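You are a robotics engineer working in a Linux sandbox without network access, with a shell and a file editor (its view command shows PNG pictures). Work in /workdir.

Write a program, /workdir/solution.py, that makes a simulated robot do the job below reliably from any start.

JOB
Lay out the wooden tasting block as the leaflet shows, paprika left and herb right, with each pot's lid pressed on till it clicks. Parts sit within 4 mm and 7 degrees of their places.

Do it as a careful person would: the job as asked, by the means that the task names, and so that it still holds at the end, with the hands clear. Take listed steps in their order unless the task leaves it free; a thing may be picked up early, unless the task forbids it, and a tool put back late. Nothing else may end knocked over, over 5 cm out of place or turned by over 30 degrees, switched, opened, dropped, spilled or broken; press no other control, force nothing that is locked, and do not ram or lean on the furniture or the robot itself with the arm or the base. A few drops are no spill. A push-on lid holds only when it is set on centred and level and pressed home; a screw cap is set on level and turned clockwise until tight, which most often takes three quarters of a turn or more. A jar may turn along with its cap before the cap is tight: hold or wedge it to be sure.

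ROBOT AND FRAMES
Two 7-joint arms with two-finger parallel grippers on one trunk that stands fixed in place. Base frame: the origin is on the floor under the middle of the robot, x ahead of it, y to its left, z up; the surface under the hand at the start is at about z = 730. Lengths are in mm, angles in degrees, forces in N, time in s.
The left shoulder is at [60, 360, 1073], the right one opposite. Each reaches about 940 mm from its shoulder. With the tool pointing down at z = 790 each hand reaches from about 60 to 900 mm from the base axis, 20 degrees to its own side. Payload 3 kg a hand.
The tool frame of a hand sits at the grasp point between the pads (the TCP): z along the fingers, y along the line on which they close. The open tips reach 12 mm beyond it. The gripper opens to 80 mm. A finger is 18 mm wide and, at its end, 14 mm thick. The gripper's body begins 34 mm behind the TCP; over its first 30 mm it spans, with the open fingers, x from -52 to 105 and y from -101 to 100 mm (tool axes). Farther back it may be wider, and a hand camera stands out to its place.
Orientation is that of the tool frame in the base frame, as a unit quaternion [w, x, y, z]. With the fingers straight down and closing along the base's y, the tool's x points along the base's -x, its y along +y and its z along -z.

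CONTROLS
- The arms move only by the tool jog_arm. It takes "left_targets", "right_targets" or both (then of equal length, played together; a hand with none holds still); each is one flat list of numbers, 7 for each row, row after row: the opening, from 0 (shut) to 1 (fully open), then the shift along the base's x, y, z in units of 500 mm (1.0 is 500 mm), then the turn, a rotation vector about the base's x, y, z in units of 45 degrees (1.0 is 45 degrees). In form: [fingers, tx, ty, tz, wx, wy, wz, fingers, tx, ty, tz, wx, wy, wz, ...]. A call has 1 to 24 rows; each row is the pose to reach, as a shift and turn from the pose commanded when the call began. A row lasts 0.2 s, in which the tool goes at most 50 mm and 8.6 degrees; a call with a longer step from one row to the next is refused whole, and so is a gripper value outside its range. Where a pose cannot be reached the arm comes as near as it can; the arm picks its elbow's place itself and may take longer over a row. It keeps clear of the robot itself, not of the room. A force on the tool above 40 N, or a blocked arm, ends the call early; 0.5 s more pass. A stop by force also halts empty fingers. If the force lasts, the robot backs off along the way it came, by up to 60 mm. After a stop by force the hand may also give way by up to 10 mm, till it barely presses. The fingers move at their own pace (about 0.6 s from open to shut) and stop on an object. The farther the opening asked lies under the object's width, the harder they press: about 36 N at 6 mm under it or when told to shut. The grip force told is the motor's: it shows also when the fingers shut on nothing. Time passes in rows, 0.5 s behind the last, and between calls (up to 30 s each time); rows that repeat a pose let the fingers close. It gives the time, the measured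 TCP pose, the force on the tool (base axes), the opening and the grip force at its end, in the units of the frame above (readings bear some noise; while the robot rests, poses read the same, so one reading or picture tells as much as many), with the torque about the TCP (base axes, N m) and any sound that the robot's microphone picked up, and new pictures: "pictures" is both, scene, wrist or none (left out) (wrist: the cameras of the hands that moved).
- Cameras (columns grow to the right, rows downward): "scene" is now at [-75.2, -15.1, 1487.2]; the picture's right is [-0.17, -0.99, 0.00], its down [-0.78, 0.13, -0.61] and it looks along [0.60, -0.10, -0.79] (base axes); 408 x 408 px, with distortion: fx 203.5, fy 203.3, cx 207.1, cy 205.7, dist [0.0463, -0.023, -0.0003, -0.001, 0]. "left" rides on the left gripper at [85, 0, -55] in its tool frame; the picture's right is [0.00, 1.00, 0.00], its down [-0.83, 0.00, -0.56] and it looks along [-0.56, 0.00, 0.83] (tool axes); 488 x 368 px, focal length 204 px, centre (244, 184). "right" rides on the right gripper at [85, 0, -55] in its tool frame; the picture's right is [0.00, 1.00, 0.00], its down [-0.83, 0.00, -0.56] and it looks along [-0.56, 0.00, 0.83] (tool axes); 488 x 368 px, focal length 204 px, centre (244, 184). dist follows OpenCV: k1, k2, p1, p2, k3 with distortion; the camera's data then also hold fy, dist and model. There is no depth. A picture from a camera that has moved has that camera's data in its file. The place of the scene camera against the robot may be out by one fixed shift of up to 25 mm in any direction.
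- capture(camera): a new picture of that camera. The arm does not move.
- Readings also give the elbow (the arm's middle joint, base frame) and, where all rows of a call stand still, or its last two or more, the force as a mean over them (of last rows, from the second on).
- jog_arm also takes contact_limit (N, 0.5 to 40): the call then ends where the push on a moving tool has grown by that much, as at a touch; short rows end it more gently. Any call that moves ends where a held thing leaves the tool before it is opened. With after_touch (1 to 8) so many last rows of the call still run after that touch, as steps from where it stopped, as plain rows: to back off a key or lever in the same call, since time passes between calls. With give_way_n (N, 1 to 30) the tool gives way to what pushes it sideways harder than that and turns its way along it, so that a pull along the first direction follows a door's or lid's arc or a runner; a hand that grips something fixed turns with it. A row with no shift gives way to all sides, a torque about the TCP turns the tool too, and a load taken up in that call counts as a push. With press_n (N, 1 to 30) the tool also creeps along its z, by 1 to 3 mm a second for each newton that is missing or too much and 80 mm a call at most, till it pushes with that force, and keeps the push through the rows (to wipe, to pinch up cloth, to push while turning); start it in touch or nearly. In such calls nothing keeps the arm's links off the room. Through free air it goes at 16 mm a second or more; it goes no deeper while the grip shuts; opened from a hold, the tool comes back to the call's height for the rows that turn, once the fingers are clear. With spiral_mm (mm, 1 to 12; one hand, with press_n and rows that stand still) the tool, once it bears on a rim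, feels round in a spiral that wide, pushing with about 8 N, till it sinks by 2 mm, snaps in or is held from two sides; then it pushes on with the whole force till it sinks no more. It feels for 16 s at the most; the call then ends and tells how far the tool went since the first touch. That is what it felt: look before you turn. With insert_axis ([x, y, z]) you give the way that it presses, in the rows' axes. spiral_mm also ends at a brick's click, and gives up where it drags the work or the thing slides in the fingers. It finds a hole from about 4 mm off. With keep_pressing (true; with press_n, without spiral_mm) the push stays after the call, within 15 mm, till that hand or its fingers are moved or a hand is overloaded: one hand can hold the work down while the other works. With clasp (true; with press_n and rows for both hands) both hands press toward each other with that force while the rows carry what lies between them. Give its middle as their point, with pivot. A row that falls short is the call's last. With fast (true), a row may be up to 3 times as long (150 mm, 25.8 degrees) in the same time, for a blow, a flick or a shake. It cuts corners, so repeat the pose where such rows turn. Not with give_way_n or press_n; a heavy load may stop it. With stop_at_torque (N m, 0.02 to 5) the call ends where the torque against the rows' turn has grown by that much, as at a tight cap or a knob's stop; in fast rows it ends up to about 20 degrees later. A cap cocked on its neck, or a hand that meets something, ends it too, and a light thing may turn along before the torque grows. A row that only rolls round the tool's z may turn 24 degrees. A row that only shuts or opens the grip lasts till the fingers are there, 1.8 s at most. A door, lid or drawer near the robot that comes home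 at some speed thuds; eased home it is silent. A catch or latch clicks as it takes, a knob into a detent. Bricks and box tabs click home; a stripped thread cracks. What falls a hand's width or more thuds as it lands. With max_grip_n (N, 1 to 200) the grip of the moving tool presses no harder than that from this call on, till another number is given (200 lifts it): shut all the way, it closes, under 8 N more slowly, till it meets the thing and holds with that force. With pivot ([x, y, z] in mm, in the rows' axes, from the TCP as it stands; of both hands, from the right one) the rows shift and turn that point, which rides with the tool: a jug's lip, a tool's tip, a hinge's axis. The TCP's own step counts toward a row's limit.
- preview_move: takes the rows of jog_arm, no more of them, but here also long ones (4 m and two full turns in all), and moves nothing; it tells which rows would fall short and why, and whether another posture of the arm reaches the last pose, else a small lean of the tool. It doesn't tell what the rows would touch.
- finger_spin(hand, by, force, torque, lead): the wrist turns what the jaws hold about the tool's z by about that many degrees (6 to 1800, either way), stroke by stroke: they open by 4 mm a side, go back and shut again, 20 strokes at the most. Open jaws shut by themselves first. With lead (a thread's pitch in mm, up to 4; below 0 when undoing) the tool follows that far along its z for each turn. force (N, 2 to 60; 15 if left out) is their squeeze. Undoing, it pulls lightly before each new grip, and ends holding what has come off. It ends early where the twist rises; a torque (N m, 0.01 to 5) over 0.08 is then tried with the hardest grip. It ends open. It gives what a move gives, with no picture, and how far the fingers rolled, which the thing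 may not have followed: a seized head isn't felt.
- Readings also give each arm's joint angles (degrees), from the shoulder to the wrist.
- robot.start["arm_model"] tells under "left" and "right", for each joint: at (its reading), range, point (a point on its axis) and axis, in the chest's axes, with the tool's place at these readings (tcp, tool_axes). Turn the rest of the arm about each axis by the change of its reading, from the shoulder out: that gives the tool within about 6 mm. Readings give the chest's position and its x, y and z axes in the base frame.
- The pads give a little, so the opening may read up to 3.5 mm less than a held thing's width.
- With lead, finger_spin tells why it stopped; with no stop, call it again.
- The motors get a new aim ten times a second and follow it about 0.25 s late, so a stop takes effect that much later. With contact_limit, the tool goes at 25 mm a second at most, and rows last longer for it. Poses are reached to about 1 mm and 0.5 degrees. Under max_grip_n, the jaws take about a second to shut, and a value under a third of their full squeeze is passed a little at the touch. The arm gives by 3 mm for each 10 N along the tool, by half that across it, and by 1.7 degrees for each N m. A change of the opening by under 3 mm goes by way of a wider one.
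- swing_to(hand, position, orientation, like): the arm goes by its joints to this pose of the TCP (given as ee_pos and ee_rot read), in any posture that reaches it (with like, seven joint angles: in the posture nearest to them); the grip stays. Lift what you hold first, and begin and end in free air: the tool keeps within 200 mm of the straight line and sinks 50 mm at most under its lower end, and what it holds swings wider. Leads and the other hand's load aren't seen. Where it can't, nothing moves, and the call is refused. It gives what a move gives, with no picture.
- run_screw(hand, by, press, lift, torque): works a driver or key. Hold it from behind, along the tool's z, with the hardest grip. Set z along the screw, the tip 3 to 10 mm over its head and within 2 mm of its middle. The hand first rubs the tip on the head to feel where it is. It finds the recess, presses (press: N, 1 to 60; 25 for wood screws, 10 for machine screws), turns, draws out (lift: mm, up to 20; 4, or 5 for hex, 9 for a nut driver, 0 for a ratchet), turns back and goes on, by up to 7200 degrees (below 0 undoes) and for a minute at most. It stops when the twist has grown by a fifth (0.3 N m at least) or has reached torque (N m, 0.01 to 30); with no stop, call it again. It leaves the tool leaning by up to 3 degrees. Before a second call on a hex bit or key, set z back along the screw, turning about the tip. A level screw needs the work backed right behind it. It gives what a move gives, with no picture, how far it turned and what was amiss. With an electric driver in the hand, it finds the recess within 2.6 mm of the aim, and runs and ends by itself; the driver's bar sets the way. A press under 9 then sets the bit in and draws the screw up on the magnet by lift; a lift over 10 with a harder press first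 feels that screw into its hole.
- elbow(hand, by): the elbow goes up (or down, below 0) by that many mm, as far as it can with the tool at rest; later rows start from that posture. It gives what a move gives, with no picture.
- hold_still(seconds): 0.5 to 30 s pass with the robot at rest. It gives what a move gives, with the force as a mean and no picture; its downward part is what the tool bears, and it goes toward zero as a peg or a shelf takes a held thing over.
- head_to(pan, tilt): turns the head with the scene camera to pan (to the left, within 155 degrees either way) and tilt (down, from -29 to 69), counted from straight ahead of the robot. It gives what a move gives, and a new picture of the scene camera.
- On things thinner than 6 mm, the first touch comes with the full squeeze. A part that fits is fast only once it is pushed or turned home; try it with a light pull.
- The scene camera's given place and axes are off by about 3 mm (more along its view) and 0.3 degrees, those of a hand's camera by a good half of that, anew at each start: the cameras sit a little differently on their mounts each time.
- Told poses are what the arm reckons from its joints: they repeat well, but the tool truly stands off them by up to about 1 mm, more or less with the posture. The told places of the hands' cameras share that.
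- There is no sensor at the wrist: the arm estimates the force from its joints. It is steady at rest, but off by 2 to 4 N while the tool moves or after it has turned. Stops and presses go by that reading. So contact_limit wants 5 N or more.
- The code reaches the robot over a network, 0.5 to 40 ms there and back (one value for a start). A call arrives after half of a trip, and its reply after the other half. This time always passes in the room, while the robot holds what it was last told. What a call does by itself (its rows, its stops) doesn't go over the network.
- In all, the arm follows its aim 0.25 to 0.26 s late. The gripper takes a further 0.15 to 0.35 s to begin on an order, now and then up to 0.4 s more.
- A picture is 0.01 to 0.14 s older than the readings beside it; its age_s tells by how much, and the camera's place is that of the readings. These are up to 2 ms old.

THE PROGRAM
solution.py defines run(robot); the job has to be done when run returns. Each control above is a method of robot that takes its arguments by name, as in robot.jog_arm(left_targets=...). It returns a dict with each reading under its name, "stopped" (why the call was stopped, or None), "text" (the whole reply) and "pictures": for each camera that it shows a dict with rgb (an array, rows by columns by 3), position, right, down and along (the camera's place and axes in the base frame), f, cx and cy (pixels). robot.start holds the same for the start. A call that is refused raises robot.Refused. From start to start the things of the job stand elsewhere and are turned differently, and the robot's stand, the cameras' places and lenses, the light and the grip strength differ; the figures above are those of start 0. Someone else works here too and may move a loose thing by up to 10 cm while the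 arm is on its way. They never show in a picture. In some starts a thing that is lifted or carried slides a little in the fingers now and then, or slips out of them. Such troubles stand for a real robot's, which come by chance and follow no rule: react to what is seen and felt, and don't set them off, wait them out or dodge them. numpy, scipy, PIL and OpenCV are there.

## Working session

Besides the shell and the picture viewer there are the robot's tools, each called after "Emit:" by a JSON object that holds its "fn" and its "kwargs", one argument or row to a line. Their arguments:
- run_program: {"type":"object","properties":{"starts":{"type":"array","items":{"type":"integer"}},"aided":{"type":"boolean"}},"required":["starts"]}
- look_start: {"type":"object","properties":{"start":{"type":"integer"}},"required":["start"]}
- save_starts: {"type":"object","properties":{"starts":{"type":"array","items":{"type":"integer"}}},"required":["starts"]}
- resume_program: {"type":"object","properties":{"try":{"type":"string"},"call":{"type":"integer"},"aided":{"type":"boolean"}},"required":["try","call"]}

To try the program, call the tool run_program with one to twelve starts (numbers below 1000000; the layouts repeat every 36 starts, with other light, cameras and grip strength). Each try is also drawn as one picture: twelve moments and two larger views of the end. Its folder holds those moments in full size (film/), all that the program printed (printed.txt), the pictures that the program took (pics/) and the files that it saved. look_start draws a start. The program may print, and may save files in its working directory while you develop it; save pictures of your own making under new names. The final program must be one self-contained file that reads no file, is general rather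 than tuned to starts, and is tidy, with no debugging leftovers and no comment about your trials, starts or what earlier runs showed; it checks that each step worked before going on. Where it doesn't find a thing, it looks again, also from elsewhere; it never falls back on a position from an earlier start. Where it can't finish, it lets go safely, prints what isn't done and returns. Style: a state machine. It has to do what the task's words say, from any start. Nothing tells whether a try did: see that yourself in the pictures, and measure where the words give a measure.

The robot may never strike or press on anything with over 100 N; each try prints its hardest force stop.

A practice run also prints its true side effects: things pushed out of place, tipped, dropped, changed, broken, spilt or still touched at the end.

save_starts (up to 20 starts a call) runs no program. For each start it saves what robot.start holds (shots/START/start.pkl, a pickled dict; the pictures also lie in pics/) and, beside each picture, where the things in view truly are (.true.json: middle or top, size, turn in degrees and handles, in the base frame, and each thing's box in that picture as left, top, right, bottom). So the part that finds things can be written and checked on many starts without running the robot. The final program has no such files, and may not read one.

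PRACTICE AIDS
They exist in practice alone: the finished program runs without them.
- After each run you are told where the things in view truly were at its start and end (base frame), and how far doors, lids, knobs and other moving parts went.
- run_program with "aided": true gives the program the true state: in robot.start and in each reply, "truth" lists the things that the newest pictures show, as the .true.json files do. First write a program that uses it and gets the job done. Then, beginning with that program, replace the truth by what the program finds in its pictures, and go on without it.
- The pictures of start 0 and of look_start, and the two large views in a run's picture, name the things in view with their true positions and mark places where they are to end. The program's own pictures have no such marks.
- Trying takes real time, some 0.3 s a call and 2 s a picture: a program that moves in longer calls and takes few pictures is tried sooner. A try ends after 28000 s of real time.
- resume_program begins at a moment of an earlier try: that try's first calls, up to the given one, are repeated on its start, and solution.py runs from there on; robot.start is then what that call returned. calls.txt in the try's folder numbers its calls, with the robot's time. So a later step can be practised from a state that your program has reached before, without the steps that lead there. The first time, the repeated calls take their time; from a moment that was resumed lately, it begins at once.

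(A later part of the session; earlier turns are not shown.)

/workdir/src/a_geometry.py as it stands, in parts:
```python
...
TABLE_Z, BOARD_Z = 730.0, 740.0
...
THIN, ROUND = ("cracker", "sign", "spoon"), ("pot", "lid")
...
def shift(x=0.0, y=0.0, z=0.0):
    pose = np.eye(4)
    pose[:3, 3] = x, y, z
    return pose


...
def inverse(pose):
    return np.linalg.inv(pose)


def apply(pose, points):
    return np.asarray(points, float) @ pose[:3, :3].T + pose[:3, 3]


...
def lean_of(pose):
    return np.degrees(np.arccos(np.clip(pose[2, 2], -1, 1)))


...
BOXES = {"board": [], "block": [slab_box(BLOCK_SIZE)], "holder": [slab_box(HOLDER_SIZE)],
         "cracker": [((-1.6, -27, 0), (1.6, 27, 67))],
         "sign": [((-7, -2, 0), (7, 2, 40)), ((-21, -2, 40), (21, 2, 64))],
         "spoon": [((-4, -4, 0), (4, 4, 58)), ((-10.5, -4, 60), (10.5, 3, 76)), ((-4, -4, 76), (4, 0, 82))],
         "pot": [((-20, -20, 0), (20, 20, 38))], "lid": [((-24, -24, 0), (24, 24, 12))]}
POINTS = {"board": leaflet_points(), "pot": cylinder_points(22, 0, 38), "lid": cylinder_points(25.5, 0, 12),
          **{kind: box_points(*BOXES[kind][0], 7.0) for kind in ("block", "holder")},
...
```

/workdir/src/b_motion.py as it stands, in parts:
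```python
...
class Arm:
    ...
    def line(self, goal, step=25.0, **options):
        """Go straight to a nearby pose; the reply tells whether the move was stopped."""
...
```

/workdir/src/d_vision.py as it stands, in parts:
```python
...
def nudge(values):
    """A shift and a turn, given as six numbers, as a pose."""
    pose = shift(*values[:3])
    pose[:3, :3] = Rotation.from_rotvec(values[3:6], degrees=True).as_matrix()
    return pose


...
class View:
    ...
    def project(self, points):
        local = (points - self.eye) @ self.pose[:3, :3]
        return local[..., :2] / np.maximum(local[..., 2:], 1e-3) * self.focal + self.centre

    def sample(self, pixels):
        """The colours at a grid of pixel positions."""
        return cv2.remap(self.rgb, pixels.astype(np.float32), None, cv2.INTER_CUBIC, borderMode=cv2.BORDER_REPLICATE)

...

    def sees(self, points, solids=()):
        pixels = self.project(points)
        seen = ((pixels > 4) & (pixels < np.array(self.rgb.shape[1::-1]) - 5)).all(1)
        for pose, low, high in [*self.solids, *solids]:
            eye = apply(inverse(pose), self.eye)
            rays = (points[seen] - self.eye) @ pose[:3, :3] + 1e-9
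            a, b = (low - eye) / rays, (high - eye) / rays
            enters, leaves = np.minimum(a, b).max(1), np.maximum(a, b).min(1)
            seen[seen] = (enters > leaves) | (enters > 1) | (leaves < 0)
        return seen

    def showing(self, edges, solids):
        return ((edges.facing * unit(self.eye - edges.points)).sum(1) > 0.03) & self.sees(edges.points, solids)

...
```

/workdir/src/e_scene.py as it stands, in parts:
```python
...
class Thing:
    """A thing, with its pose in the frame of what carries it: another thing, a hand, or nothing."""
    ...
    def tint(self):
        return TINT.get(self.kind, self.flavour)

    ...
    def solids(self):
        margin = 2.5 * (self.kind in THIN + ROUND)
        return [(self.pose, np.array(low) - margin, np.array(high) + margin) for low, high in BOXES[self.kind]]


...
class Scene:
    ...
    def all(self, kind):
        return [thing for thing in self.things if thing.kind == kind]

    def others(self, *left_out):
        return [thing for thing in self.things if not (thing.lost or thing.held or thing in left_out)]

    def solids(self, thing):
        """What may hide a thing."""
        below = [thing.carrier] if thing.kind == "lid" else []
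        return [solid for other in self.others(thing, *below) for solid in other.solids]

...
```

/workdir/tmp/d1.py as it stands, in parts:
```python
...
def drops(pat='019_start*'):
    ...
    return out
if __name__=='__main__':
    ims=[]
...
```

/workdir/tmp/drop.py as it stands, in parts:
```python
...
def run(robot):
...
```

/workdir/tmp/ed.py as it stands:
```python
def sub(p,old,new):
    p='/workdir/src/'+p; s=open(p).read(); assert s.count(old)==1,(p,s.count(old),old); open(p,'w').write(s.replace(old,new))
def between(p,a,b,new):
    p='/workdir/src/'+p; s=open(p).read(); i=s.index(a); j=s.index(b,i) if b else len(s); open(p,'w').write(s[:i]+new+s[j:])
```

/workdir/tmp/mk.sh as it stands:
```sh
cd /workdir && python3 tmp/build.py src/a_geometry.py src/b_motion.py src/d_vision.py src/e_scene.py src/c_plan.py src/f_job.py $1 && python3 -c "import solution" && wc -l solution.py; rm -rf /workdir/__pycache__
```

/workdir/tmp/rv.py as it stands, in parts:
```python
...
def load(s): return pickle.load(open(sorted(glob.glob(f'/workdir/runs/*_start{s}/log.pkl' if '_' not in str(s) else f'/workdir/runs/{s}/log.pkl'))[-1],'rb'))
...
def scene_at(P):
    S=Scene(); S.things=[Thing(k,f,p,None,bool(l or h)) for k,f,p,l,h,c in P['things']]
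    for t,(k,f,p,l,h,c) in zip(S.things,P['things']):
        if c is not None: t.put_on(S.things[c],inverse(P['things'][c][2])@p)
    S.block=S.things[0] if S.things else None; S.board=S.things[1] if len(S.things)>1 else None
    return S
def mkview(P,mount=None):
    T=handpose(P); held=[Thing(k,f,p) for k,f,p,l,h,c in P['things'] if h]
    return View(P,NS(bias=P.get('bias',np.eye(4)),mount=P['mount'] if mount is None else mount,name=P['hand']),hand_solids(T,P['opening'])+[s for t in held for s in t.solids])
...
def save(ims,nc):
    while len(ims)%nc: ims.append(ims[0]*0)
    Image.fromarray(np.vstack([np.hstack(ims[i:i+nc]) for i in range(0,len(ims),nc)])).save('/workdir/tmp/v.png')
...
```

View /workdir/tmp/v.png

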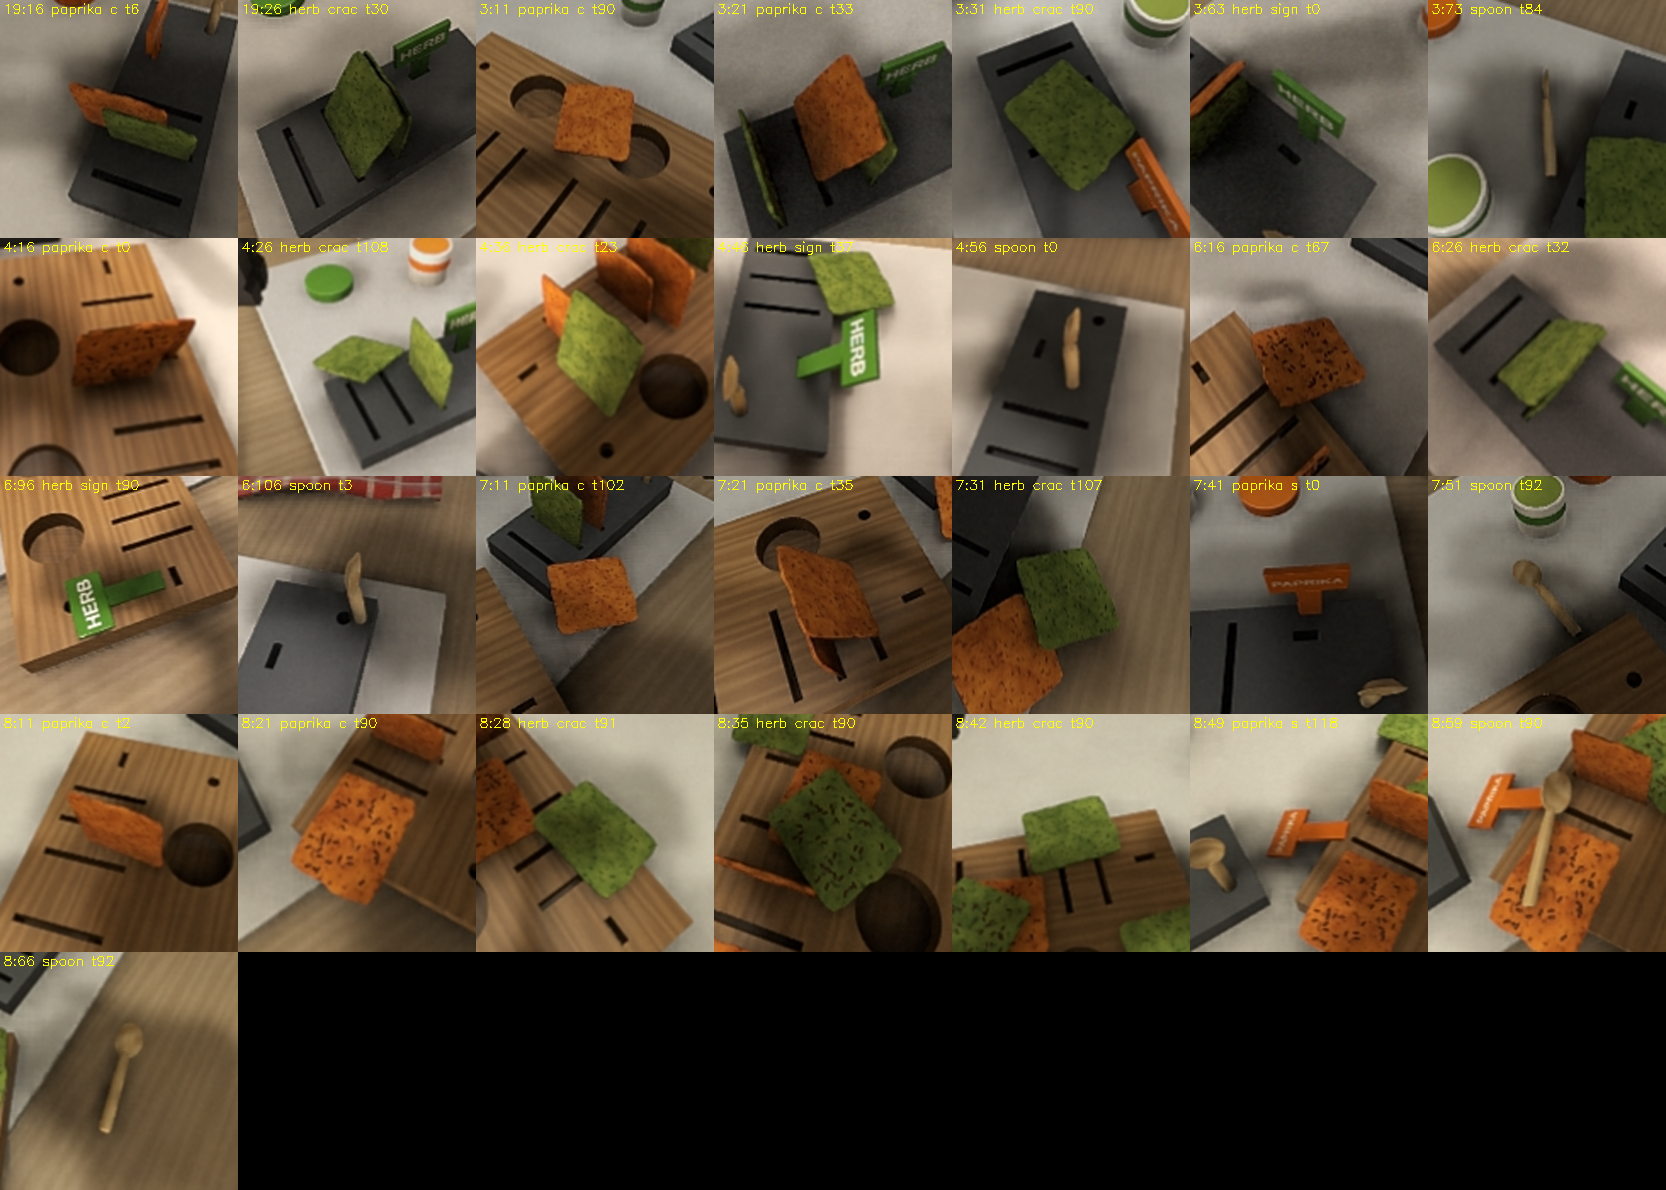

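```bash
cd /workdir/tmp; python3 - <<'E'
from ed import *
between('d_vision.py','    def sees(self','    def showing(','''    def first_hits(self, rays, solids):
        """How many times its own length each ray goes from the eye till it enters a solid."""
        hits = np.full(len(rays), np.inf)
        for pose, low, high in solids:
            eye, local = apply(inverse(pose), self.eye), rays @ pose[:3, :3] + 1e-9
            a, b = (low - eye) / local, (high - eye) / local
            enters, leaves = np.minimum(a, b).max(1), np.maximum(a, b).min(1)
            hits = np.where((enters <= leaves) & (leaves >= 0), np.minimum(hits, enters), hits)
        return hits

    def depths(self, solids):
        """A picture of how far along the line of sight the nearest solid is."""
        height, width = self.rgb.shape[:2]
        pixels = np.stack(np.meshgrid(np.arange(0.5, width, 2), np.arange(0.5, height, 2)), -1)
        rays = np.dstack([(pixels - self.centre) / self.focal, np.ones(pixels.shape[:2])]) @ self.pose[:3, :3].T
        hits = self.first_hits(rays.reshape(-1, 3), solids).reshape(pixels.shape[:2])
        return cv2.resize(hits.astype(np.float32), (width, height), interpolation=cv2.INTER_NEAREST)

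    def sees(self, points, solids=()):
        pixels = self.project(points)
        seen = ((pixels > 4) & (pixels < np.array(self.rgb.shape[1::-1]) - 5)).all(1)
        seen[seen] = self.first_hits(points[seen] - self.eye, [*self.solids, *solids]) > 1
        return seen

''')
s=open('/workdir/src/d_vision.py').read()
s+='''

def surface(boxes, spacing):
    """Small patches that cover some boxes: their middles, and their normals, as long as they are large."""
    middles, normals = [], []
    for low, high in np.array(boxes, float):
        cell = (high - low) / np.maximum(1, np.round((high - low) / spacing))
        for axis, normal in enumerate(np.eye(3) * cell.prod() / cell):
            for side, level in ((-1, low[axis]), (1, high[axis])):
                ticks = [[level] if i == axis else np.arange(low[i] + cell[i] / 2, high[i], cell[i]) for i in range(3)]
                middles.append(np.stack(np.meshgrid(*ticks), -1).reshape(-1, 3))
                normals.append(np.broadcast_to(side * normal, middles[-1].shape))
    return np.vstack(middles), np.vstack(normals)


class Silhouettes:
    """Finds a thin part that lies any way up, as the pose in which it covers most of its tint and least of
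    anything else. Pixels that other things of that tint account for tell nothing either way."""

    MIDDLE = shift(z=36)

    def __init__(self, kind, tint, views, solids, alike):
        self.kind, self.views = kind, views
        self.depths = [view.depths([*view.solids, *solids]) for view in views]
        self.evidence = []
        for view in views:
            tinted = cv2.morphologyEx((view.tints[tint] == 0).astype(np.uint8), cv2.MORPH_CLOSE, np.ones((5, 5)))
            worth = np.where(tinted, np.isinf(view.depths(alike)), -1.0)
            if tint == "wood":
                around = cv2.medianBlur(view.rgb.astype(np.uint8), 41) + 10.0
                contrast = np.linalg.norm(np.log((cv2.GaussianBlur(view.rgb, (0, 0), 1) + 10) / around), axis=2)
                worth = np.minimum(worth, 8 * contrast - 0.8)
            self.evidence.append(cv2.GaussianBlur(worth.astype(np.float32), (0, 0), 1.0))
        self.random = np.random.default_rng(0)

    def readings(self, points):
        """For each view, what it tells of a grid of points, and whether they are in sight."""
        for view, depths, evidence in zip(self.views, self.depths, self.evidence):
            pixels = view.project(points).astype(np.float32)
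            seen = (points - view.eye) @ view.pose[:3, 2] < cv2.remap(depths, pixels, None, cv2.INTER_NEAREST)
            yield view, cv2.remap(evidence, pixels, None, cv2.INTER_LINEAR) * seen, seen

    def rate(self, centres, turns, spacing):
        """For each pose, the evidence that the part would cover, and the size of all that it would cover."""
        middles, normals = surface(SHAPES[self.kind], spacing)
        axes = turns.as_matrix().transpose(0, 2, 1)
        points, normals = (middles - self.MIDDLE[:3, 3]) @ axes + centres[:, None], normals @ axes
        worth = size = 0.0
        for view, evidence, seen in self.readings(points):
            rays = view.eye - points
            sizes = (normals * rays).sum(2).clip(0) / (rays ** 2).sum(2) ** 1.5
            worth, size = worth + (sizes * evidence).sum(1), size + (sizes * seen).sum(1)
        return worth - 0.05 * size * (TABLE_Z - points[..., 2].min(1)).clip(0), size

    def evolve(self, centres, turns, spread):
        """Keep the best poses and try others near them, ever nearer; gives the best one and how well it fits."""
        for step in np.geomspace(spread, 0.25, int(8 * np.log(4 * spread))):
            worth, size = self.rate(centres, turns, max(2.5, min(6.0, 3 * step)))
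            best = np.argsort(-worth)[:max(6, int(8 * step))]
            pose = nudge(np.r_[centres[best[0]], turns[best[0]].as_rotvec(degrees=True)]) @ inverse(self.MIDDLE)
            quality = worth[best[0]] / (size[best[0]] + 0.005)
            parents = np.repeat(best, 20)
            changes = self.random.normal(0, step, (len(parents), 6)) * self.random.random((len(parents), 6))
            changes[::20] = 0
            centres = centres[parents] + changes[:, :3]
            turns = Rotation.from_rotvec(3 * changes[:, 3:], degrees=True) * turns[parents]
        return pose, quality

    def refine(self, pose):
        return self.evolve((pose @ self.MIDDLE)[None, :3, 3], Rotation.from_matrix([pose[:3, :3]]), 2.0)

    def search(self, area):
        """Start from places in an area (low and high corner) at which all views show the tint."""
        places = self.random.uniform([*area[0], TABLE_Z], [*area[1], TABLE_Z + 100], (1000, 500, 3))
        _, evidence, seen = zip(*self.readings(places))
        chances = (np.sum(evidence, 0) / (np.sum(seen, 0) + 1)).ravel()
        centres = np.repeat(places.reshape(-1, 3)[np.argsort(-chances)[:600]], 10, 0)
        return self.evolve(centres, Rotation.from_quat(self.random.normal(size=(len(centres), 4))), 8.0)
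'''
open('/workdir/src/d_vision.py','w').write(s)
sub('a_geometry.py','POINTS = {"board"','''SHAPES = {**BOXES, "spoon": [((-3.2, -3.2, 0), (3.2, 3.2, 58)), ((-9, -2.5, 58), (9, 2.5, 77)), ((-5, -2, 77), (5, 2, 82))]}
POINTS = {"board"''')
E
cat > d2.py <<'E'
from d1 import *
from multiprocessing import Pool
def boxdraw(im,v,kind,pose,off,sc):
    for lo,hi in SHAPES[kind]:
        c=np.array([[x,y,z] for x in (lo[0],hi[0]) for y in (lo[1],hi[1]) for z in (lo[2],hi[2])],float); p=(v.project(apply(pose,c))-off+0.5)*sc-0.5
        for a in range(8):
            for b in (1,2,4):
                if not a&b: cv2.line(im,tuple((p[a]*8).astype(int).tolist()),tuple((p[a|b]*8).astype(int).tolist()),(0,255,255),1,cv2.LINE_AA,3)
def one(run):
    out=[]; extra=[]
    for _,i,name,t in drops(run):
        L=load(run); V=[mkview(P) for P in L[i:i+3]]; S=scene_at(L[i]); S.things+=extra
        kind=name.split()[-1]; th=Thing(kind,name.split()[0] if kind!='spoon' else None,np.eye(4)); t0=time.time()
        alike=[s for o in S.others() if o.tint==th.tint and o.kind in THIN+ROUND for s in o.solids]
        sil=Silhouettes(kind,th.tint,V,S.solids(th),alike); c=np.array(t['centre'])
        pose,q=sil.search((c[:2]-150,c[:2]+150)); th.local=pose; extra.append(th)
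        cen=apply(pose,[0,0,{'cracker':33.5,'sign':32,'spoon':41}[kind]]); lean=lean_of(pose)
        if kind=='cracker' and abs(180-lean-t['tilt'])<abs(lean-t['tilt']): lean=180-lean
        v=min(V,key=lambda v:np.linalg.norm(v.project(c)-[244,130])); p=v.project(c)
        im=cv2.resize(cv2.getRectSubPix(v.rgb.astype(np.uint8),(140,140),tuple(map(float,p))),(210,210),interpolation=cv2.INTER_CUBIC)
        boxdraw(im,v,kind,pose,p-69.5,1.5); im=im[::-1,::-1].copy(); cv2.putText(im,f"{run[9:]}:{i} q{q:.2f}",(3,13),0,0.45,(255,255,0),1)
        out.append((f"{run[9:]}:{i} {name} q{q:.2f} err {(cen-c).round(1)} tilt {t['tilt']} {lean:.0f} {time.time()-t0:.1f}s",im))
    return out
if __name__=='__main__':
    R=sum(Pool(2).map(one,[d.split('/')[-1] for d in sorted(glob.glob('/workdir/runs/019*'))]),[])
    print('\n'.join(r[0] for r in R)); save([r[1] for r in R],8)
E
OMP_NUM_THREADS=1 python3 d2.py
```

```text
19:16 paprika cracker q0.65 err [-2.6 -2.1 -4. ] tilt 6 5 3.2s
19:26 herb cracker q0.48 err [ 0.8 -2.8 -2.6] tilt 30 37 2.6s
3:11 paprika cracker q0.90 err [-1.2 -0.2  1. ] tilt 90 88 2.8s
3:21 paprika cracker q0.80 err [-1.4  2.6  4.8] tilt 33 26 2.6s
3:31 herb cracker q0.91 err [-1.6 -0.1  1.4] tilt 90 90 3.1s
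3:63 herb sign q0.75 err [-0.5  0.7  1. ] tilt 0 0 1.5s
3:73 spoon q0.59 err [-1.   1.7 -1.4] tilt 84 88 1.3s
4:16 paprika cracker q0.41 err [ 0.  -1.2  0. ] tilt 0 2 2.7s
4:26 herb cracker q0.84 err [-0.3 -1.8 -0.6] tilt 108 110 2.7s
4:36 herb cracker q0.64 err [ 1.7  0.3 -2.4] tilt 23 22 2.9s
4:46 herb sign q0.71 err [-0.7 -0.6  1.7] tilt 37 38 1.7s
4:56 spoon q0.68 err [-78.9 -17.5 -57.2] tilt 0 84 1.2s
6:16 paprika cracker q0.88 err [ 0.7  0.9 -1.1] tilt 67 63 3.0s
6:26 herb cracker q0.51 err [  2.6  13.8 -20. ] tilt 32 37 2.4s
6:96 herb sign q0.82 err [0.6 0.1 1.2] tilt 90 91 1.5s
6:106 spoon q0.73 err [ -4.9 -50.  -60. ] tilt 3 86 1.1s
7:11 paprika cracker q0.88 err [ 2.2 -0.4 -1.5] tilt 102 108 2.4s
7:21 paprika cracker q0.55 err [ 1.9  0.  -1.4] tilt 35 34 2.7s
7:31 herb cracker q0.90 err [ 1.8 -0.3  0.3] tilt 107 111 2.5s
7:41 paprika sign q0.74 err [ 1.5 -0.2 -1. ] tilt 0 1 1.4s
7:51 spoon q0.69 err [-71.6  63.4  40.8] tilt 92 57 1.2s
8:11 paprika cracker q0.80 err [-0.3 -0.9 -0.8] tilt 2 2 2.6s
8:21 paprika cracker q0.90 err [ 0.6 -0.9  1.8] tilt 90 86 2.3s
8:28 herb cracker q0.87 err [ 0.2  0.1 -2.1] tilt 91 92 2.3s
8:35 herb cracker q0.88 err [-0.   0.2 -1.1] tilt 90 95 2.4s
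8:42 herb cracker q0.91 err [-73.6 -90.8  -1.4] tilt 90 90 2.9s
8:49 paprika sign q0.74 err [ 0.  -0.8 -0.3] tilt 118 118 2.0s
8:59 spoon q0.62 err [-38.5 -60.4  13.2] tilt 90 102 1.3s
8:66 spoon q0.57 err [  4.8  39.3 117.2] tilt 92 48 1.2s
```

View /workdir/tmp/v.png

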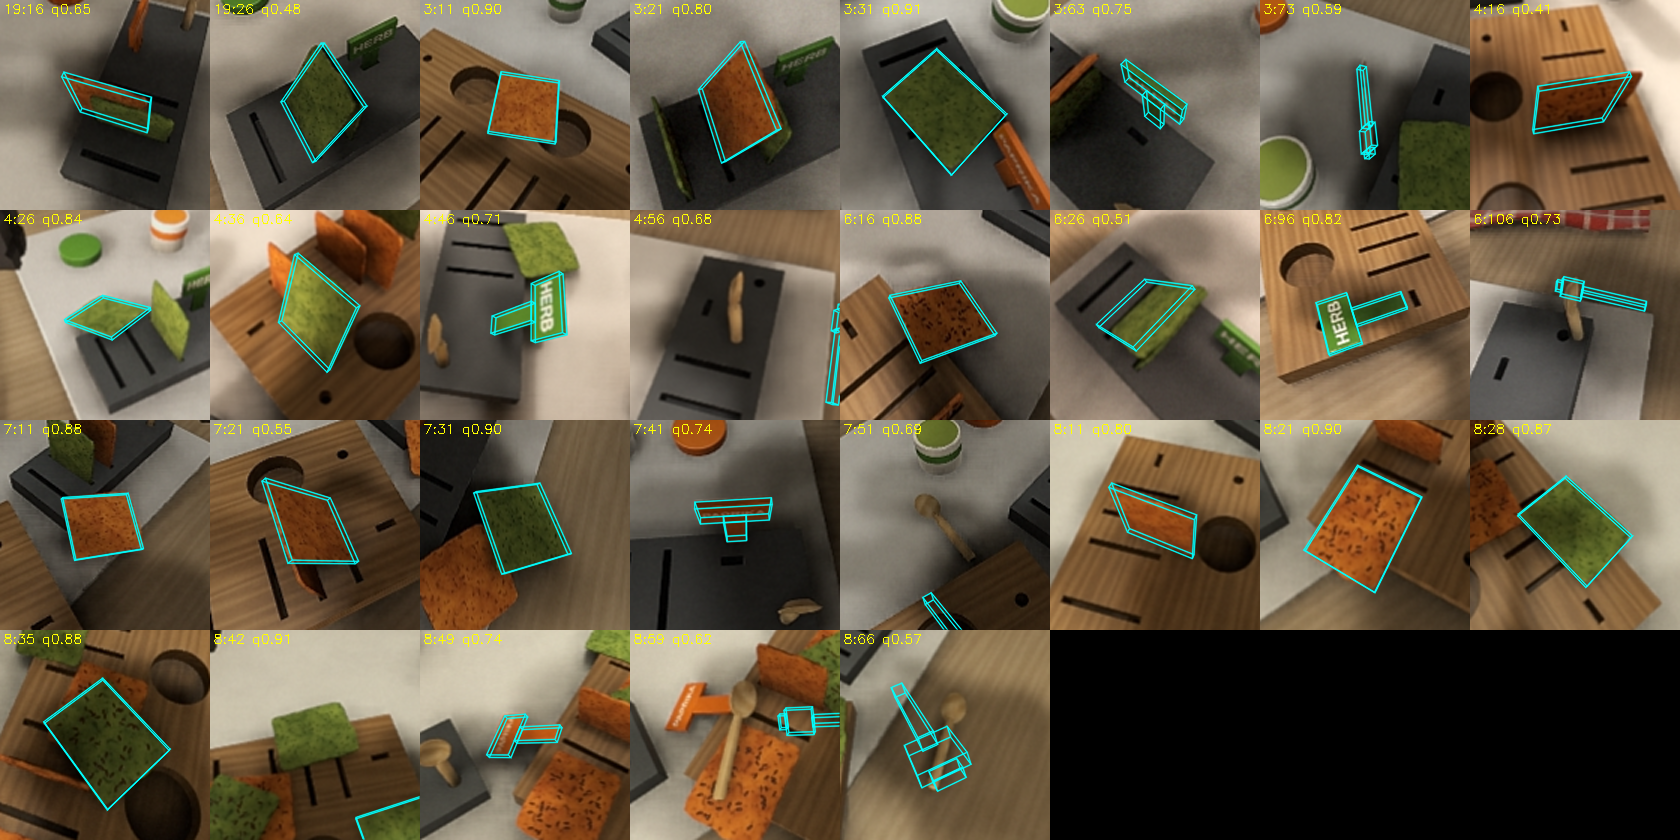

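```bash
cd /workdir/tmp; cat > d3.py <<'E'
from d1 import *
ims=[]
def rect(v,pose,kind):
    u,w=np.meshgrid(np.arange(-36,36,0.25),np.arange(86,-10,-0.25)); z=0*u
    pts=apply(pose,np.stack([z,u,w] if kind=='cracker' else [u,z,w],-1)); return v.sample(v.project(pts)).clip(0,255).astype(np.uint8)
for run,i,k,fl,c in (('019_start3',11,'cracker','paprika',(569,-189)),('019_start6',16,'cracker','paprika',(626,-221)),('019_start7',31,'cracker','herb',(472,-358))):
    L=load(run); V=[mkview(P) for P in L[i:i+3]]; S=scene_at(L[i]); th=Thing(k,fl,np.eye(4)); c=np.array(c)
    pose,q=Silhouettes(k,fl,V,S.solids(th),[]).search((c-30,c+30)); ims.append(np.mean([rect(v,pose,k) for v in V],0).astype(np.uint8))
for kind,side in (('sign',1),('sign',-1),('spoon',1),('spoon',-1)):
    best=(0,None)
    for run in ('018_start231','018_start232','018_start233'):
      for P in load(run)[9:]:
        for k,f,p,l,h,c in P['things']:
            if k==kind and not h and not l:
                e=apply(inverse(p),P['position'])-[0,0,60]; s=side*e[1]/np.linalg.norm(e)**2
                if s>best[0]:
                    v=mkview(P)
                    if v.sees(apply(p,POINTS[k][::9]),[x for kk,ff,pp,ll,hh,cc in P['things'] if pp is not p and kk in THIN for x in Thing(kk,ff,pp).solids]).all(): best=(s,rect(v,p,k))
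    ims.append(best[1])
save(ims,7)
E
python3 d3.py
```

```text
(no output)
```

View /workdir/tmp/v.png

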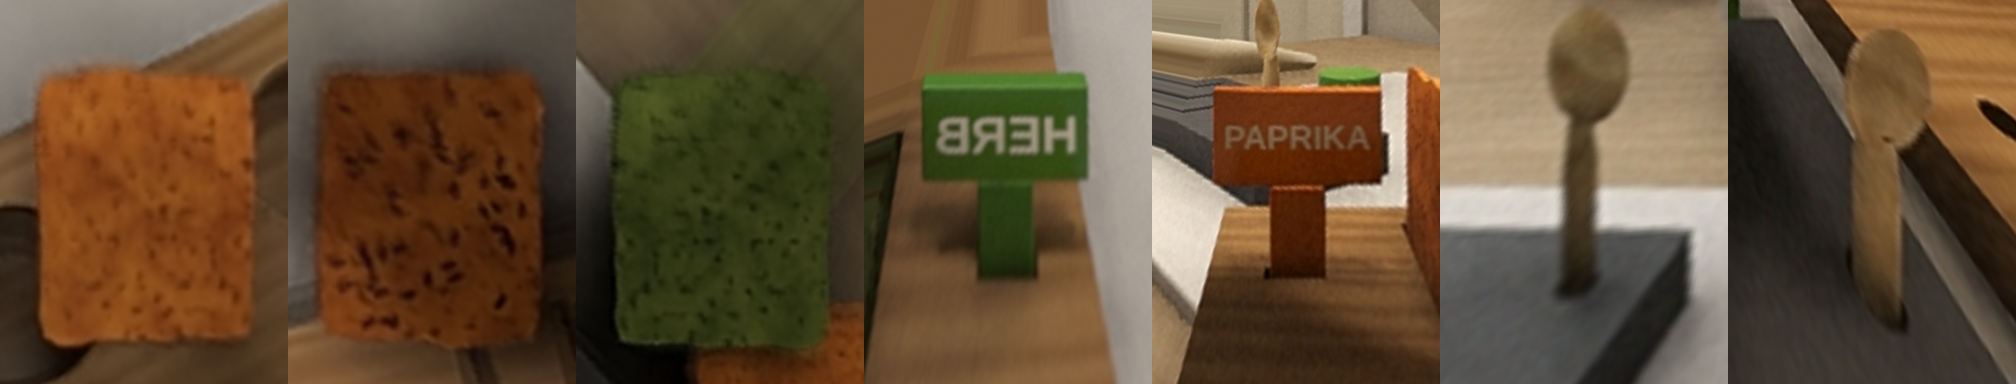

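```bash
cd /workdir; ls; wc -l src/*.py; cat tmp/mk.sh; cat src/a_geometry.py
```

```text
pics
runs
shots
solution.py
src
start0
tmp
  274 src/a_geometry.py
  176 src/b_motion.py
  183 src/c_plan.py
  382 src/d_vision.py
  196 src/e_scene.py
  350 src/f_job.py
 1561 total
cd /workdir && python3 tmp/build.py src/a_geometry.py src/b_motion.py src/d_vision.py src/e_scene.py src/c_plan.py src/f_job.py $1 && python3 -c "import solution" && wc -l solution.py; rm -rf /workdir/__pycache__
"""Lay out the cracker tasting block as its leaflet shows.

Lengths are in mm and angles in degrees. A pose is a 4 x 4 matrix. A part's frame has its origin in the
middle of its foot; the frame of the block or of a holder has it in the middle of the top face, with x to
the right and y to the back as the leaflet draws them.
"""
from collections import Counter
from copy import copy
from dataclasses import dataclass, replace
from enum import Enum, auto

import cv2
import numpy as np
from scipy.ndimage import gaussian_filter1d, maximum_filter, maximum_filter1d
from scipy.spatial.transform import Rotation

HANDS = ("left", "right")
FLAVOURS = ("paprika", "herb")

# ---------------------------------------------------------------------------------------------- the set

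TABLE_Z, BOARD_Z = 730.0, 740.0
BOARD_SIZE = (720.0, 320.0)
BLOCK_SIZE = (260.0, 150.0, 24.0)
HOLDER_SIZE = (170.0, 75.0, 20.0)
THIN, ROUND = ("cracker", "sign", "spoon"), ("pot", "lid")

# Openings in the block's herb half (the paprika half mirrors it) and in a holder: x, y, width, length.
BLOCK_OPENINGS = {"cracker": [(22, 35, 4.6, 56.6), (48, 35, 4.6, 56.6), (74, 35, 4.6, 56.6)],
                  "sign": [(108, 35, 15.2, 5.2)], "pot": [(45, -38, 45.7, 45.7)], "spoon": [(104, -38, 9.2, 9.2)]}
HOLDER_OPENINGS = {"cracker": [(-67, 0, 4.6, 56.6), (-39, 0, 4.6, 56.6), (-11, 0, 4.6, 56.6)],
                   "sign": [(34, 18, 15.2, 5.2)], "spoon": [(67, -18, 9.2, 9.2)]}
POT_HEIGHT = 38.0
# How deep a part goes into the block or a holder, and a lid on to its pot.
DEPTH = {"block": 18.0, "holder": 16.0, "pot": 7.0}

# The leaflet's steps after the first, which is the block itself.
STEPS = [("cracker", "paprika"), ("cracker", "herb"), ("sign", "paprika"), ("sign", "herb"), ("pot", "paprika"),
         ("pot", "herb"), ("lid", "paprika"), ("lid", "herb"), ("spoon", "paprika"), ("spoon", "herb")]


# ---------------------------------------------------------------------------------------------- poses

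def turn(axis, angle):
    pose = np.eye(4)
    pose[:3, :3] = Rotation.from_euler(axis, angle, degrees=True).as_matrix()
    return pose


def shift(x=0.0, y=0.0, z=0.0):
    pose = np.eye(4)
    pose[:3, 3] = x, y, z
    return pose


def planar(x, y, z, yaw):
    return shift(x, y, z) @ turn("z", yaw)


def inverse(pose):
    return np.linalg.inv(pose)


def apply(pose, points):
    return np.asarray(points, float) @ pose[:3, :3].T + pose[:3, 3]


def unit(vectors):
    return vectors / np.maximum(np.linalg.norm(vectors, axis=-1, keepdims=True), 1e-9)


def wrap(angle):
    return (angle + 180.0) % 360.0 - 180.0


def yaw_of(pose):
    return np.degrees(np.arctan2(pose[1, 0], pose[0, 0]))


def rotation_between(start, end):
    return Rotation.from_matrix(end[:3, :3] @ start[:3, :3].T).as_rotvec(degrees=True)


def lean_of(pose):
    return np.degrees(np.arccos(np.clip(pose[2, 2], -1, 1)))


def distance(a, b):
    return float(np.linalg.norm(a[:3, 3] - b[:3, 3]))


def tool_pose(position, yaw=0.0, tilt=0.0, bank=0.0):
    """Fingers down, with the camera behind them when facing along yaw; tilt swings the tips ahead, bank aside."""
    return shift(*position) @ turn("ZXY", [yaw, bank, 180.0 - tilt])


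def tool_angles(pose):
    yaw, bank, pitch = Rotation.from_matrix(pose[:3, :3]).as_euler("ZXY", degrees=True)
    return yaw, wrap(180.0 - pitch), bank


def box_points(low, high, spacing=5.0):
    """Points on the faces of a box."""
    axes = [np.linspace(a, b, int(np.ceil((b - a) / spacing)) + 1) for a, b in zip(low, high)]
    grid = np.stack(np.meshgrid(*axes, indexing="ij"), -1).reshape(-1, 3)
    return grid[(np.isclose(grid, low) | np.isclose(grid, high)).any(1)]


def cylinder_points(radius, low, high, spacing=4.0):
    angles = np.linspace(0, 2 * np.pi, max(8, int(2 * np.pi * radius / spacing)), endpoint=False)
    ring = np.c_[np.cos(angles), np.sin(angles), np.zeros_like(angles)] * radius
    return np.vstack([ring + [0, 0, z] for z in np.linspace(low, high, int((high - low) / spacing) + 2)])


def leaflet_points():
    """The leaflet's leaning face, in the frame of the board that it stands behind."""
    across, up = np.meshgrid(np.linspace(-215, 215, 44), np.linspace(0, 1, 31))
    return np.c_[across.ravel(), 174 + 135 * up.ravel(), -10 + 268 * up.ravel()]


def slab_box(size):
    return (-size[0] / 2, -size[1] / 2, -size[2]), (size[0] / 2, size[1] / 2, 0)


# Each kind of thing as boxes (low and high corner), and as the points that a hand must keep clear of.
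BOXES = {"board": [], "block": [slab_box(BLOCK_SIZE)], "holder": [slab_box(HOLDER_SIZE)],
         "cracker": [((-1.6, -27, 0), (1.6, 27, 67))],
         "sign": [((-7, -2, 0), (7, 2, 40)), ((-21, -2, 40), (21, 2, 64))],
         "spoon": [((-4, -4, 0), (4, 4, 58)), ((-10.5, -4, 60), (10.5, 3, 76)), ((-4, -4, 76), (4, 0, 82))],
         "pot": [((-20, -20, 0), (20, 20, 38))], "lid": [((-24, -24, 0), (24, 24, 12))]}
SHAPES = {**BOXES, "spoon": [((-3.2, -3.2, 0), (3.2, 3.2, 58)), ((-9, -2.5, 58), (9, 2.5, 77)), ((-5, -2, 77), (5, 2, 82))]}
POINTS = {"board": leaflet_points(), "pot": cylinder_points(22, 0, 38), "lid": cylinder_points(25.5, 0, 12),
          **{kind: box_points(*BOXES[kind][0], 7.0) for kind in ("block", "holder")},
          **{kind: np.vstack([box_points(*box, 4.0) for box in BOXES[kind]]) for kind in THIN}}


# ---------------------------------------------------------------------------------------------- the arms

def gripper_boxes(opening):
    """The hand as boxes in the tool frame: low corners, high corners, and how many of them are fingers."""
    half = opening / 2
    fingers = [((-9.5, half, -8), (9.5, half + 14.5, 12)), ((-10, half + 6, -12), (10, half + 17.5, -8)),
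               ((-11, half + 8, -17), (11, half + 21, -12)), ((-13, half + 9, -34), (13, half + 27, -17))]
    fingers += [((a[0], -b[1], a[2]), (b[0], -a[1], b[2])) for a, b in fingers]
    body = [((-19, -102, -52), (19, 102, -34)), ((-31, -105, -125), (31, 105, -50)),
            ((72, -19, -86), (108, 19, -46)), ((25, -9, -102), (80, 9, -64)), ((-54, -19, -88), (-28, 19, -42)),
            ((-75, -75, -270), (75, 75, -115))]
    low, high = np.array(fingers + body, float).transpose(1, 0, 2)
    return low, high, len(fingers)


def box_gaps(points, low, high):
    """The distance from each box to the nearest point."""
    if not len(points):
        return np.full(len(low), np.inf)
    outside = np.maximum(low[:, None] - points, points - high[:, None])
    return (np.linalg.norm(np.maximum(outside, 0), axis=2) + np.minimum(outside.max(2), 0)).min(1)


def gripper_gaps(pose, opening, points, floor):
    """The room that the fingers and the body of a hand leave to the points, and the body to the floor."""
    low, high, count = gripper_boxes(opening)
    local = apply(inverse(pose), points)
    gaps = box_gaps(local[(np.abs(local[:, :2]) < 140).all(1) & (local[:, 2] < 45)], low, high)
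    up = pose[2, :3]
    lowest = pose[2, 3] + np.minimum(low * up, high * up).sum(1)
    return gaps[:count].min(), min(gaps[count:].min(), lowest[count:].min() - floor)


class Kinematics:
    """One arm's joints. Postures keep the elbow swung inward, away from the walls and shelves."""

    SWIVEL = 22.0

    def __init__(self, model, chest):
        self.rest = np.array(model["at"], float)
        self.limits = np.array(model["range"], float)
        self.points = apply(chest, model["point"])
        self.axes = unit(np.array(model["axis"], float) @ chest[:3, :3].T)
        self.tool = shift(*apply(chest, model["tcp"]))
        self.tool[:3, :3] = chest[:3, :3] @ Rotation.from_matrix(np.array(model["tool_axes"]).T).as_matrix()
        self.shoulder = self.points[0]
        self.inward = -np.sign(self.shoulder[1])
        self.solved = {}
        wrist = self.points[4] - self.tool[:3, 3]
        self.wrist_back = -wrist @ self.tool[:3, 2]
        self.wrist_aside = np.sqrt(wrist @ wrist - self.wrist_back ** 2)
        self.span = np.linalg.norm(self.points[3] - self.shoulder) + np.linalg.norm(self.points[4] - self.points[3])

    def spare_reach(self, pose):
        """How far the arm is from being fully stretched at this pose."""
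        direction = pose[:3, 2]
        home = self.shoulder - pose[:3, 3] + self.wrist_back * direction
        return self.span - np.linalg.norm(home - self.wrist_aside * unit(home - (home @ direction) * direction))

    def drawn_in(self, pose):
        """A pose, moved toward the shoulder as far as it takes to reach it with a bent elbow."""
        return shift(*unit(self.shoulder - pose[:3, 3])[:2] * 1.2 * max(0.0, 20 - self.spare_reach(pose))) @ pose

    def forward(self, joints):
        """The tool's pose, and each joint's point and axis."""
        turns = Rotation.from_rotvec(self.axes * (joints - self.rest)[:, None], degrees=True).as_matrix()
        chain, link = np.eye(4), np.eye(4)
        points, axes = np.empty((7, 3)), np.empty((7, 3))
        for i, (point, rotation) in enumerate(zip(self.points, turns)):
            points[i], axes[i] = chain[:3, :3] @ point + chain[:3, 3], chain[:3, :3] @ self.axes[i]
            link[:3, :3], link[:3, 3] = rotation, point - rotation @ point
            chain = chain @ link
        return chain @ self.tool, points, axes

    def elbow_axes(self, wrist):
        along = unit(wrist - self.shoulder)
        side = unit(np.cross([0, 0, 1.0], along))
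        return side * self.inward, np.cross(along, side)

    def swivel(self, joints):
        _, points, _ = self.forward(joints)
        side, up = self.elbow_axes(points[4])
        return np.degrees(np.arctan2((points[3] - self.shoulder) @ side, (points[3] - self.shoulder) @ up))

    def solve(self, pose):
        """Joint angles for a pose, or None where it is out of reach."""
        key = tuple(np.round(np.r_[pose[:3, 3], 100 * pose[:3, 2]]))
        if key not in self.solved:
            self.solved[key] = self.aim(pose[:3, 3], pose[:3, 2])
        if self.solved[key] is None:
            return None
        joints = self.solved[key].copy()
        reached, _, axes = self.forward(joints)
        middle = self.limits[6].mean()
        joints[6] = middle + wrap(joints[6] + rotation_between(reached, pose) @ axes[6] - middle)
        return joints

    def aim(self, position, direction):
        """The first six joints bring the fingers to a position and direction; the last only rolls them."""
        ahead = position - self.shoulder
        bearing = np.degrees(np.arctan2(ahead[1] * self.inward, ahead[0]))
        joints = np.array([bearing + 35, 40, -40, 100, 25, 55, 0], float)
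        swivel = np.radians(self.SWIVEL)
        for _ in range(40):
            pose, points, axes = self.forward(joints)
            side, up = self.elbow_axes(points[4])
            normal = side * np.cos(swivel) - up * np.sin(swivel)
            error = np.r_[(position - pose[:3, 3]) / 300, direction - pose[:3, 2],
                          (self.shoulder - points[3]) @ normal / 300]
            if np.abs(error).max() < 5e-4:
                return joints if joints[3] > 30 else None
            share = (points[3] - self.shoulder) @ (points[4] - self.shoulder) / np.sum((points[4] - self.shoulder) ** 2)
            moves = np.cross(axes, points[3] - points) * (np.arange(7) < 3)[:, None]
            moves -= share * np.cross(axes, points[4] - points) * (np.arange(7) < 4)[:, None]
            jacobian = np.c_[np.cross(axes, pose[:3, 3] - points) / 300, np.cross(axes, pose[:3, 2]),
                             moves @ normal / 300][:6].T
            step = np.degrees(np.linalg.solve(jacobian.T @ jacobian + 1e-5 * np.eye(6), jacobian.T @ error))
            joints[:6] += step * min(1.0, 20.0 / np.abs(step).max())
        return None

    def slack(self, joints):
        return np.minimum(joints - self.limits[:, 0], self.limits[:, 1] - joints).min()

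    def wrist_gap(self, pose, points):
        """The room that the wrist's housing, a drum round the sixth axis, leaves to the points."""
        _, centres, axes = self.forward(self.solve(pose))
        offsets = points - centres[4]
        return np.linalg.norm(offsets - np.outer((offsets @ axes[5]).clip(-90, 10), axes[5]), axis=1).min() - 54

    def strain(self, pose):
        """What a pose costs: nothing when it is easy, more near a limit, infinity when out of reach."""
        joints = self.solve(pose) if self.spare_reach(pose) > 3 else None
        if joints is None:
            return np.inf
        slack = self.slack(joints)
        if slack < 10 or joints[3] < 39:
            return np.inf
        return max(0.0, 25 - slack) * 0.6 + max(0.0, 58 - joints[3]) * 0.8
```

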